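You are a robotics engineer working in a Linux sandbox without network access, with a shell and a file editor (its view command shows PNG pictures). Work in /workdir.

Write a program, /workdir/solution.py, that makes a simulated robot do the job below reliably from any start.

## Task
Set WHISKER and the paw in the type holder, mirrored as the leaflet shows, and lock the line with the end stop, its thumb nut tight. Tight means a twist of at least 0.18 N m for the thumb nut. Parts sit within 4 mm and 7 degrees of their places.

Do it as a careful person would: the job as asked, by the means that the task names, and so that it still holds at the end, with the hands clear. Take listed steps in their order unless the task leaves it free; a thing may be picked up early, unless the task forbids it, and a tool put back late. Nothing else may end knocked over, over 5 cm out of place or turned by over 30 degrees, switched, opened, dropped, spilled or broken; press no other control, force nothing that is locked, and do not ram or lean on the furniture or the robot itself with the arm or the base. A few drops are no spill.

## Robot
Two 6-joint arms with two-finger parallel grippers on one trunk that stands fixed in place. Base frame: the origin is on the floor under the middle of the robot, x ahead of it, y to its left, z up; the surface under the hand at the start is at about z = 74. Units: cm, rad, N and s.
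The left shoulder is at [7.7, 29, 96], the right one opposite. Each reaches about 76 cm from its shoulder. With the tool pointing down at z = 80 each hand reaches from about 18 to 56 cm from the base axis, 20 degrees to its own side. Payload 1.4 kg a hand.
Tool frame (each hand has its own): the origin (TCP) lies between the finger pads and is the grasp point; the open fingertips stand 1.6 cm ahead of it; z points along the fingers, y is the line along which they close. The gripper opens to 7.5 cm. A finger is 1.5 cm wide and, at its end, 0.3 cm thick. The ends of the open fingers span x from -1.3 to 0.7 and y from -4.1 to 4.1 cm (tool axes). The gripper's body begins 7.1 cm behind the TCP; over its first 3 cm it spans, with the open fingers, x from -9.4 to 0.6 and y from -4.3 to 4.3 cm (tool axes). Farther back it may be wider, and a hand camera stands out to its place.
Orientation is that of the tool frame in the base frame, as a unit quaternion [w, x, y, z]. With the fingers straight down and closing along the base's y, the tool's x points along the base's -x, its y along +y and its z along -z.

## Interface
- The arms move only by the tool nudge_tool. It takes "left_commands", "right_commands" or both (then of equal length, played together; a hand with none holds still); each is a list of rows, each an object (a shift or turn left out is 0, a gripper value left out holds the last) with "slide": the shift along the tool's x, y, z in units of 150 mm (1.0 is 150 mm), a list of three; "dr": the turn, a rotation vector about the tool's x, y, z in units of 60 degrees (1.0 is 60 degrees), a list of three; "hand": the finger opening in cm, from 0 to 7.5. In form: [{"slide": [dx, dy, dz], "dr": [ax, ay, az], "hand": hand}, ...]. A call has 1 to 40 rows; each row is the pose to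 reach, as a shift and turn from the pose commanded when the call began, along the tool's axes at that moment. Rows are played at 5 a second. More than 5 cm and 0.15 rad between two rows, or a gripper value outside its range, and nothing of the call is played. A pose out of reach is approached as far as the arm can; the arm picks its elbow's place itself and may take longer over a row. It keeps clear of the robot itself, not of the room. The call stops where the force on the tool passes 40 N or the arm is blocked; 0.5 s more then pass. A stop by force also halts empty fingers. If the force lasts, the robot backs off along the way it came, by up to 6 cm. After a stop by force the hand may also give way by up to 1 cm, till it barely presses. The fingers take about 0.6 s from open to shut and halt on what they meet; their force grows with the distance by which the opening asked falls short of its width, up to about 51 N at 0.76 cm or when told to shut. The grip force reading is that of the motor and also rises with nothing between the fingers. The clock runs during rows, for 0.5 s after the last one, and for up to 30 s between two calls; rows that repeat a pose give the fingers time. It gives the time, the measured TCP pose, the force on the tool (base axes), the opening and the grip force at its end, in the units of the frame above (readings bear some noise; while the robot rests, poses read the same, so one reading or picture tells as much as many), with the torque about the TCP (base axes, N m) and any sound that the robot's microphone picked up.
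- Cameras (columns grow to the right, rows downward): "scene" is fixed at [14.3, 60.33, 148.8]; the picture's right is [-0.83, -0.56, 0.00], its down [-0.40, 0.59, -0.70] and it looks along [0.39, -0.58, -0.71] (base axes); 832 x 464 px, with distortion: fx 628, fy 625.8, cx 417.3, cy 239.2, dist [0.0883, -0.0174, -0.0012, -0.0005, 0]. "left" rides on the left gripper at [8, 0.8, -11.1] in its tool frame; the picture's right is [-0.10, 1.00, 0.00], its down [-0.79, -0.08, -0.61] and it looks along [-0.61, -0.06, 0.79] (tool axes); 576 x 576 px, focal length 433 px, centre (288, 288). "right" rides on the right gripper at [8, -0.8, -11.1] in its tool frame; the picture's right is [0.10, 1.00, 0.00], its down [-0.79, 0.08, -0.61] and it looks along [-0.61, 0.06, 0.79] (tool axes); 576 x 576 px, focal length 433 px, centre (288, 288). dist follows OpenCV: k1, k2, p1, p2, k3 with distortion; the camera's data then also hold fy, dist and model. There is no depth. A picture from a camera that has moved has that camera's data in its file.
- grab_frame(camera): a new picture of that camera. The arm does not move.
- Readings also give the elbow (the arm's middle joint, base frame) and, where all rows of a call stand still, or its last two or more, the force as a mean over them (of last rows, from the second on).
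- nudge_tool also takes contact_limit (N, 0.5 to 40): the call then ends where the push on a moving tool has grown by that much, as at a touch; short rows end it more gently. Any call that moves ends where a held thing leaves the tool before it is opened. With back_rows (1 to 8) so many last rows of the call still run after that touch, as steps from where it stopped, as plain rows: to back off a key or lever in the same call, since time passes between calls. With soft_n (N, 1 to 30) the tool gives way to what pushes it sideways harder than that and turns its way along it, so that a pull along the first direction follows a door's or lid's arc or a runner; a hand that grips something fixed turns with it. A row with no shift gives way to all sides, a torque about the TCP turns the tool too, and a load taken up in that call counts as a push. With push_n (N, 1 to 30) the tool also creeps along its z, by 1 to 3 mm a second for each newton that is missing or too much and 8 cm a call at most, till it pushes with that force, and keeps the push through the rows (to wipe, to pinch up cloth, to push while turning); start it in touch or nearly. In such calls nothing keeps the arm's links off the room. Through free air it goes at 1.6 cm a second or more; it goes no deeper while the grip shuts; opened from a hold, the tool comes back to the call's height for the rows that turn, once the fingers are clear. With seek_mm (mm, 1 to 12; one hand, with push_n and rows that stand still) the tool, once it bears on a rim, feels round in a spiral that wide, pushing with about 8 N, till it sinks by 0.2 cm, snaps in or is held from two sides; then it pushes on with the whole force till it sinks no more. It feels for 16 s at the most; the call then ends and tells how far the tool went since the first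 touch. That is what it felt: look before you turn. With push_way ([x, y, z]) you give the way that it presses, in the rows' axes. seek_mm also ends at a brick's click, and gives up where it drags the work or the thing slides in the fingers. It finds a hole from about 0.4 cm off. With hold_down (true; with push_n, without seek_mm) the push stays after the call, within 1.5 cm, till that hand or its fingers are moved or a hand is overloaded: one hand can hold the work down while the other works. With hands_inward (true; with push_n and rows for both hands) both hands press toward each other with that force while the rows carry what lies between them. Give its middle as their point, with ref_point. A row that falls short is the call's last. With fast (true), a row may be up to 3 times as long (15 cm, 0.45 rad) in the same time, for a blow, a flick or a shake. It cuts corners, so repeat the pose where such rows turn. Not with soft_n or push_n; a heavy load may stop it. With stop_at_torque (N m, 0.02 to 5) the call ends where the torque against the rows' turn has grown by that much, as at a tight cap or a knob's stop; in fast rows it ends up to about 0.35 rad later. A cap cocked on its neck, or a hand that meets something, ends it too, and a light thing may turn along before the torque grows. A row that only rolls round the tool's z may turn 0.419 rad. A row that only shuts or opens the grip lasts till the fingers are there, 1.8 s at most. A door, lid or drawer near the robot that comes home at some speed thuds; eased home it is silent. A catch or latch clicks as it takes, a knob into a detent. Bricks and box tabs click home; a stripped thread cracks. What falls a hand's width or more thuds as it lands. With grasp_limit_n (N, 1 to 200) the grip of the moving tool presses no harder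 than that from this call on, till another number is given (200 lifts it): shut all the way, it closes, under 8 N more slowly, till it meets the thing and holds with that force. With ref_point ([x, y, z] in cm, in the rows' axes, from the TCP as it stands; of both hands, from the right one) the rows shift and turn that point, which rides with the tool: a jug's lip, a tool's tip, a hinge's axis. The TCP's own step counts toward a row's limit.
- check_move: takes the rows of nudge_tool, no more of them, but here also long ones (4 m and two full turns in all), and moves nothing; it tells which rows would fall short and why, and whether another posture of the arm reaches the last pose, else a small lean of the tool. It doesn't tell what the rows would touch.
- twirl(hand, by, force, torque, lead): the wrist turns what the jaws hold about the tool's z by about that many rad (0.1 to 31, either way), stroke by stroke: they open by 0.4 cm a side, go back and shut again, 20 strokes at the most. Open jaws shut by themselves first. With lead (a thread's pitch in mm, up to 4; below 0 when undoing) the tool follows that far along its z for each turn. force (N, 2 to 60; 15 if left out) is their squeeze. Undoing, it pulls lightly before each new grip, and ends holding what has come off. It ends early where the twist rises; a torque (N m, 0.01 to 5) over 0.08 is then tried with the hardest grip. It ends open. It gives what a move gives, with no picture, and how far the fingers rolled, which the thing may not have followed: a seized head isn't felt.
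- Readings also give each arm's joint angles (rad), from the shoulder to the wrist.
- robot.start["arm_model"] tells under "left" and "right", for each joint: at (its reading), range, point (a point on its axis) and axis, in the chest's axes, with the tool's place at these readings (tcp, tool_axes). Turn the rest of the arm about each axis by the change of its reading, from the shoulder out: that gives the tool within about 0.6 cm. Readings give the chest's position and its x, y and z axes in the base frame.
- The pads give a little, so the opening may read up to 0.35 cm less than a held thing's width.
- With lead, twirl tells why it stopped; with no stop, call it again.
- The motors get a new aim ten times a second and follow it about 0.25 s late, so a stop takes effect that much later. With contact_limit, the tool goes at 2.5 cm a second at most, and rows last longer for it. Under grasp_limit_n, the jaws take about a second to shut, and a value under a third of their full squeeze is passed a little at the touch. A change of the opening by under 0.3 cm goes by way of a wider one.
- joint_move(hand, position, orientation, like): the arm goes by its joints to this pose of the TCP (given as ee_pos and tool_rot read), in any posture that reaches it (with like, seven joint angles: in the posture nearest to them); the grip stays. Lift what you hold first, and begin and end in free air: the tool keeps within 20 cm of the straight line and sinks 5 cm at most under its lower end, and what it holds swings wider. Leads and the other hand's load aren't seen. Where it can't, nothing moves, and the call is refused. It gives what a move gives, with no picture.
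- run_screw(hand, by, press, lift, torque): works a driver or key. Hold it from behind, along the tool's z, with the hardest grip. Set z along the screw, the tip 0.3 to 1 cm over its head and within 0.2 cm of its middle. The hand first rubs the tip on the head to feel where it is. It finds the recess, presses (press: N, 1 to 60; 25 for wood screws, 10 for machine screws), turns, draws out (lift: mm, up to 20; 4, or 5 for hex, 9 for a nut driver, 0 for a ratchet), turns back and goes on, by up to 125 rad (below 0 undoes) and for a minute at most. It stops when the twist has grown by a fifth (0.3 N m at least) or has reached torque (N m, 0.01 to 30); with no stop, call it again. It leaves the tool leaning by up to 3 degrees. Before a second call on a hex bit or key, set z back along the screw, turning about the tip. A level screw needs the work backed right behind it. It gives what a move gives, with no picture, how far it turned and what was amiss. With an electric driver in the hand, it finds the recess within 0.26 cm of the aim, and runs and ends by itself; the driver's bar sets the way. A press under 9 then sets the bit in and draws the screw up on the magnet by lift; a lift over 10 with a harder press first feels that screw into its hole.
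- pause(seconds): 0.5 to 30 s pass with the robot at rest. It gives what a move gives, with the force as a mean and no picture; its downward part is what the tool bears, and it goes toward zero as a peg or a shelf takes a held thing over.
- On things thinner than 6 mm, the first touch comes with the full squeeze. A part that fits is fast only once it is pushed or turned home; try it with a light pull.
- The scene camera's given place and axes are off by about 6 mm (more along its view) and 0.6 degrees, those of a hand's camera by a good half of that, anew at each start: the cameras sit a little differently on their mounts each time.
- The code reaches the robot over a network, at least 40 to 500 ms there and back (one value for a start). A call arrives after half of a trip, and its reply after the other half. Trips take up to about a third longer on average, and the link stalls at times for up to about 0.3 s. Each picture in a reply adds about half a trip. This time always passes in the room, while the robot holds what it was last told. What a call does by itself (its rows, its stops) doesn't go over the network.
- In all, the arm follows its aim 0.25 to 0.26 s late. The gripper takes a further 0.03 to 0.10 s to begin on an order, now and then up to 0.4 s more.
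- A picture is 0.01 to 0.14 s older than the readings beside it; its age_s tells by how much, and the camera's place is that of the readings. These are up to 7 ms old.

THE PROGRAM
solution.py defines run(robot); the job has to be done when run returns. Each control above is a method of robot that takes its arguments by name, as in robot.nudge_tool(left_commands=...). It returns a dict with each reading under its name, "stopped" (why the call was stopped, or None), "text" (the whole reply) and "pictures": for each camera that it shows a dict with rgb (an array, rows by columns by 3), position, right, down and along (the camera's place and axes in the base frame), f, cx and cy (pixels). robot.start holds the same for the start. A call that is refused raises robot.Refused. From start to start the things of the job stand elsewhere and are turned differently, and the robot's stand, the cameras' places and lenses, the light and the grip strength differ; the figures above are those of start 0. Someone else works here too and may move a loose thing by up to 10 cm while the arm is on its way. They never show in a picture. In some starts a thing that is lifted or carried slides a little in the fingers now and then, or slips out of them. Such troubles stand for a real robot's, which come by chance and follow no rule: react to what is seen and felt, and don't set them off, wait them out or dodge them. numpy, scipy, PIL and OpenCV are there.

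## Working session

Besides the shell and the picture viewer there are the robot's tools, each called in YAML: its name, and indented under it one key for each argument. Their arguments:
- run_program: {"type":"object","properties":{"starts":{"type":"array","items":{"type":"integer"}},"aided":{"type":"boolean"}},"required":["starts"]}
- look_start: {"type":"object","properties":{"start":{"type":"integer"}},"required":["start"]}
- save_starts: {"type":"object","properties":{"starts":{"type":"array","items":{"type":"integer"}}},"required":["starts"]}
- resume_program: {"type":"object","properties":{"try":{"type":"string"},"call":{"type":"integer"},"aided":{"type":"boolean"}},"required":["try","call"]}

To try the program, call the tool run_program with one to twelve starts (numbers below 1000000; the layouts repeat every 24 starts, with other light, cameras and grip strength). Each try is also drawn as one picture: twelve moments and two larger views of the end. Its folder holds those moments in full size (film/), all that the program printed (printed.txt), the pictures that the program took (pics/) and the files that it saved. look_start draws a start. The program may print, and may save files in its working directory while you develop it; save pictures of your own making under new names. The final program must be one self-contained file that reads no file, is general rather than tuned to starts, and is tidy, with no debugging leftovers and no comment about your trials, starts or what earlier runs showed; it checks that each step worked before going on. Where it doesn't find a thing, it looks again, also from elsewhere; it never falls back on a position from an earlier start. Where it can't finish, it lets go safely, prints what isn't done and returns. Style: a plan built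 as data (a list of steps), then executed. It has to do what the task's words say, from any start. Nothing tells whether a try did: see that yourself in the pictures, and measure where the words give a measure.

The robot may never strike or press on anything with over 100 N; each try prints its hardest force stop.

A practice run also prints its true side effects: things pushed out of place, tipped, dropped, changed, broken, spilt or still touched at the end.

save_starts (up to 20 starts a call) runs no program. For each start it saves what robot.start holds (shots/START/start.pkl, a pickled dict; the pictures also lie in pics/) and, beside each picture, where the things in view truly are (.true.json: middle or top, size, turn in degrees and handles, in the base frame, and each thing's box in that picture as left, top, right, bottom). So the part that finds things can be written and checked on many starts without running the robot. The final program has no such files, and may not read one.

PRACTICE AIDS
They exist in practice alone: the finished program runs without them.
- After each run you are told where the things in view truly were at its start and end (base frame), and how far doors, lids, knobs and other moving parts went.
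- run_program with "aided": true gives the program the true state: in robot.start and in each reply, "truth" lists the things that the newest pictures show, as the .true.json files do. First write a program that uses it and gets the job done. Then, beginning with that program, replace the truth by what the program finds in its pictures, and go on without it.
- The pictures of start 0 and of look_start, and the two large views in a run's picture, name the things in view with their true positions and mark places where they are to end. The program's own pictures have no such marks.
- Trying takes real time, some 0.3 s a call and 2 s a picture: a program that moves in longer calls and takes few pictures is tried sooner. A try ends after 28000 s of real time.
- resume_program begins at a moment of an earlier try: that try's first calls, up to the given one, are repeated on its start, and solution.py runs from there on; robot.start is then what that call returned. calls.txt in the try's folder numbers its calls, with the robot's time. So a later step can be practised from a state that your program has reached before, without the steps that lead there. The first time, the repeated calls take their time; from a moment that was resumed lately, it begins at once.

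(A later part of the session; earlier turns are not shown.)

View /workdir/view/a.png

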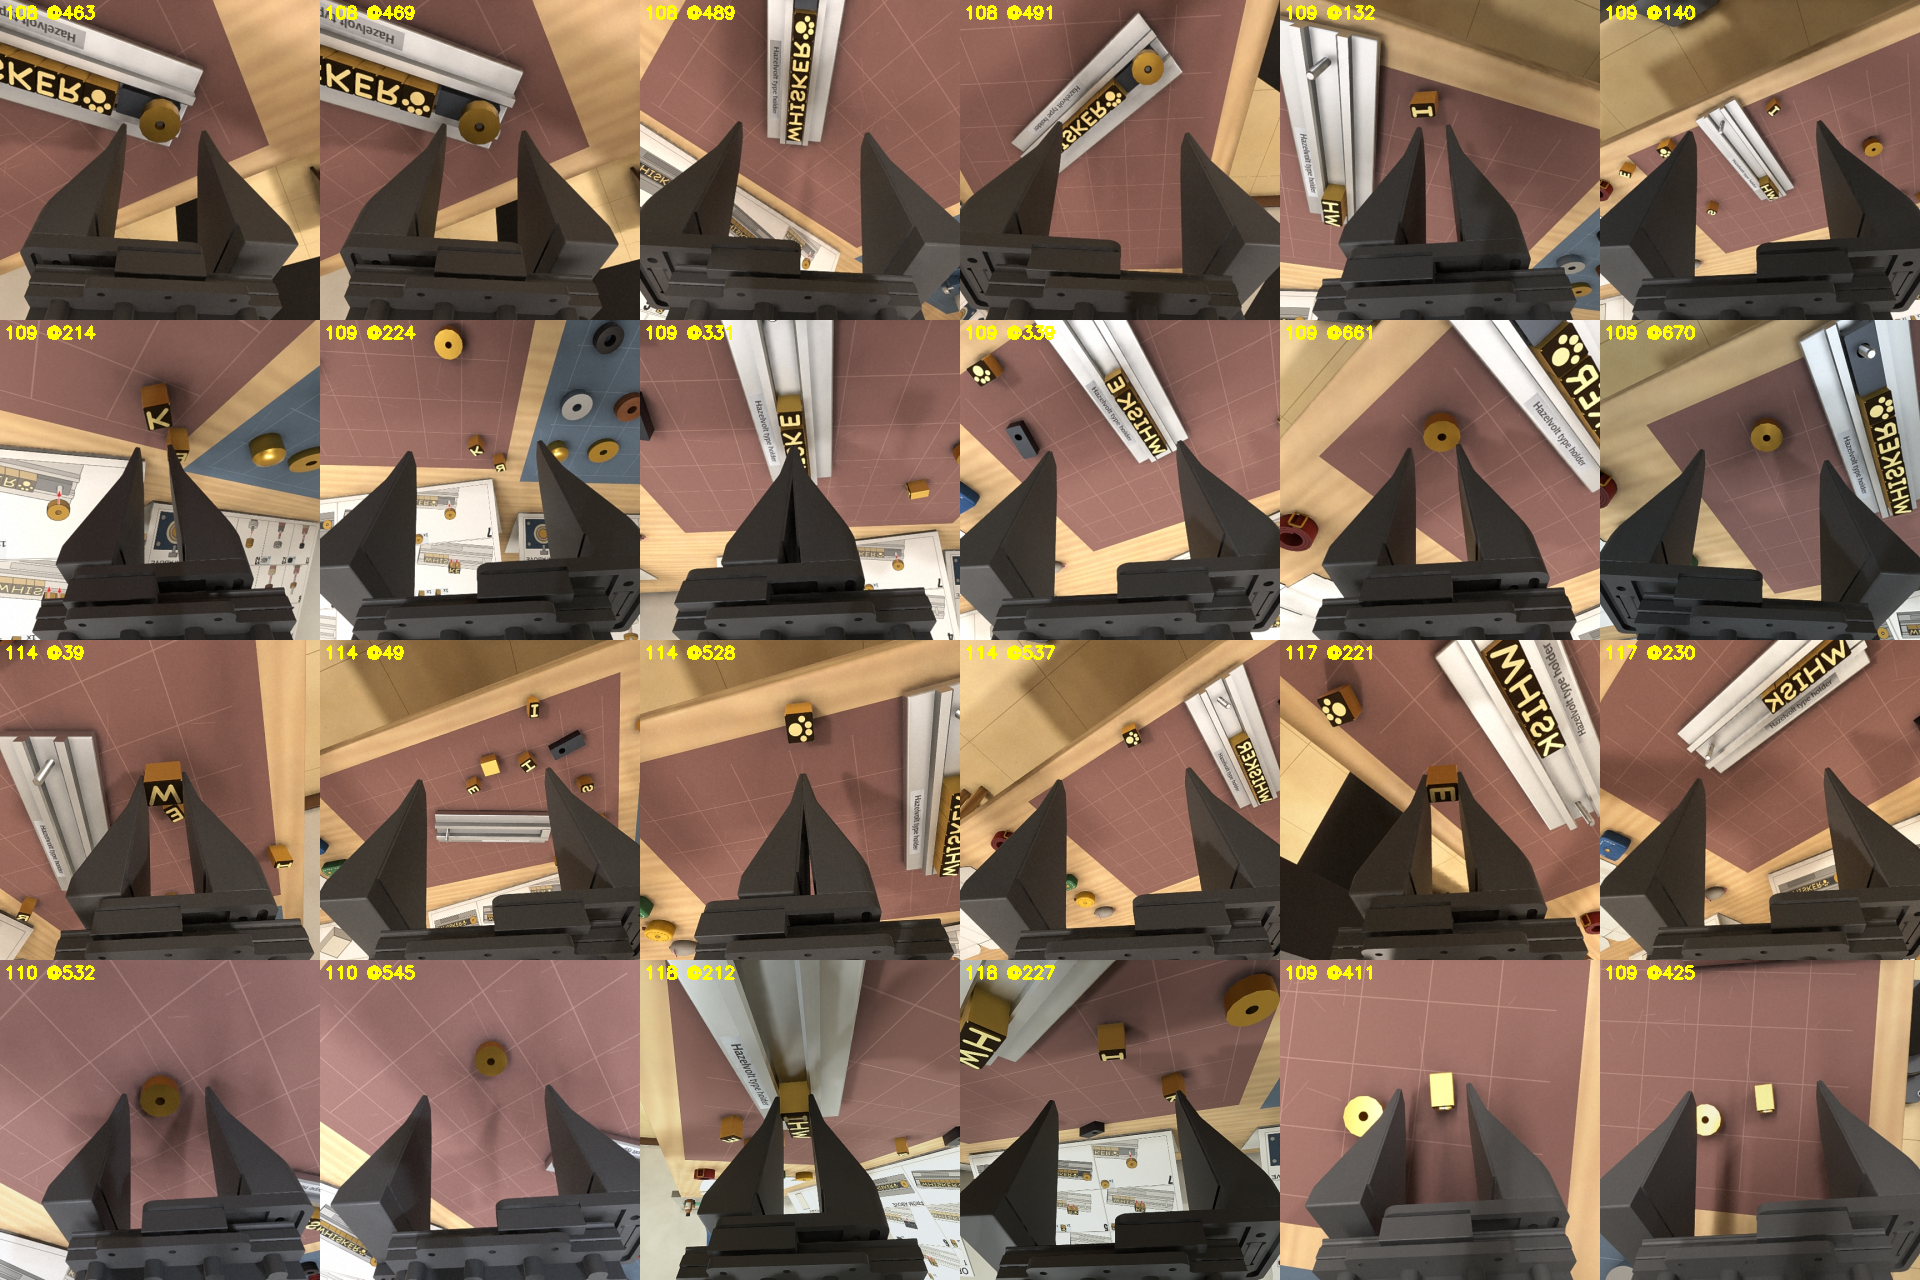

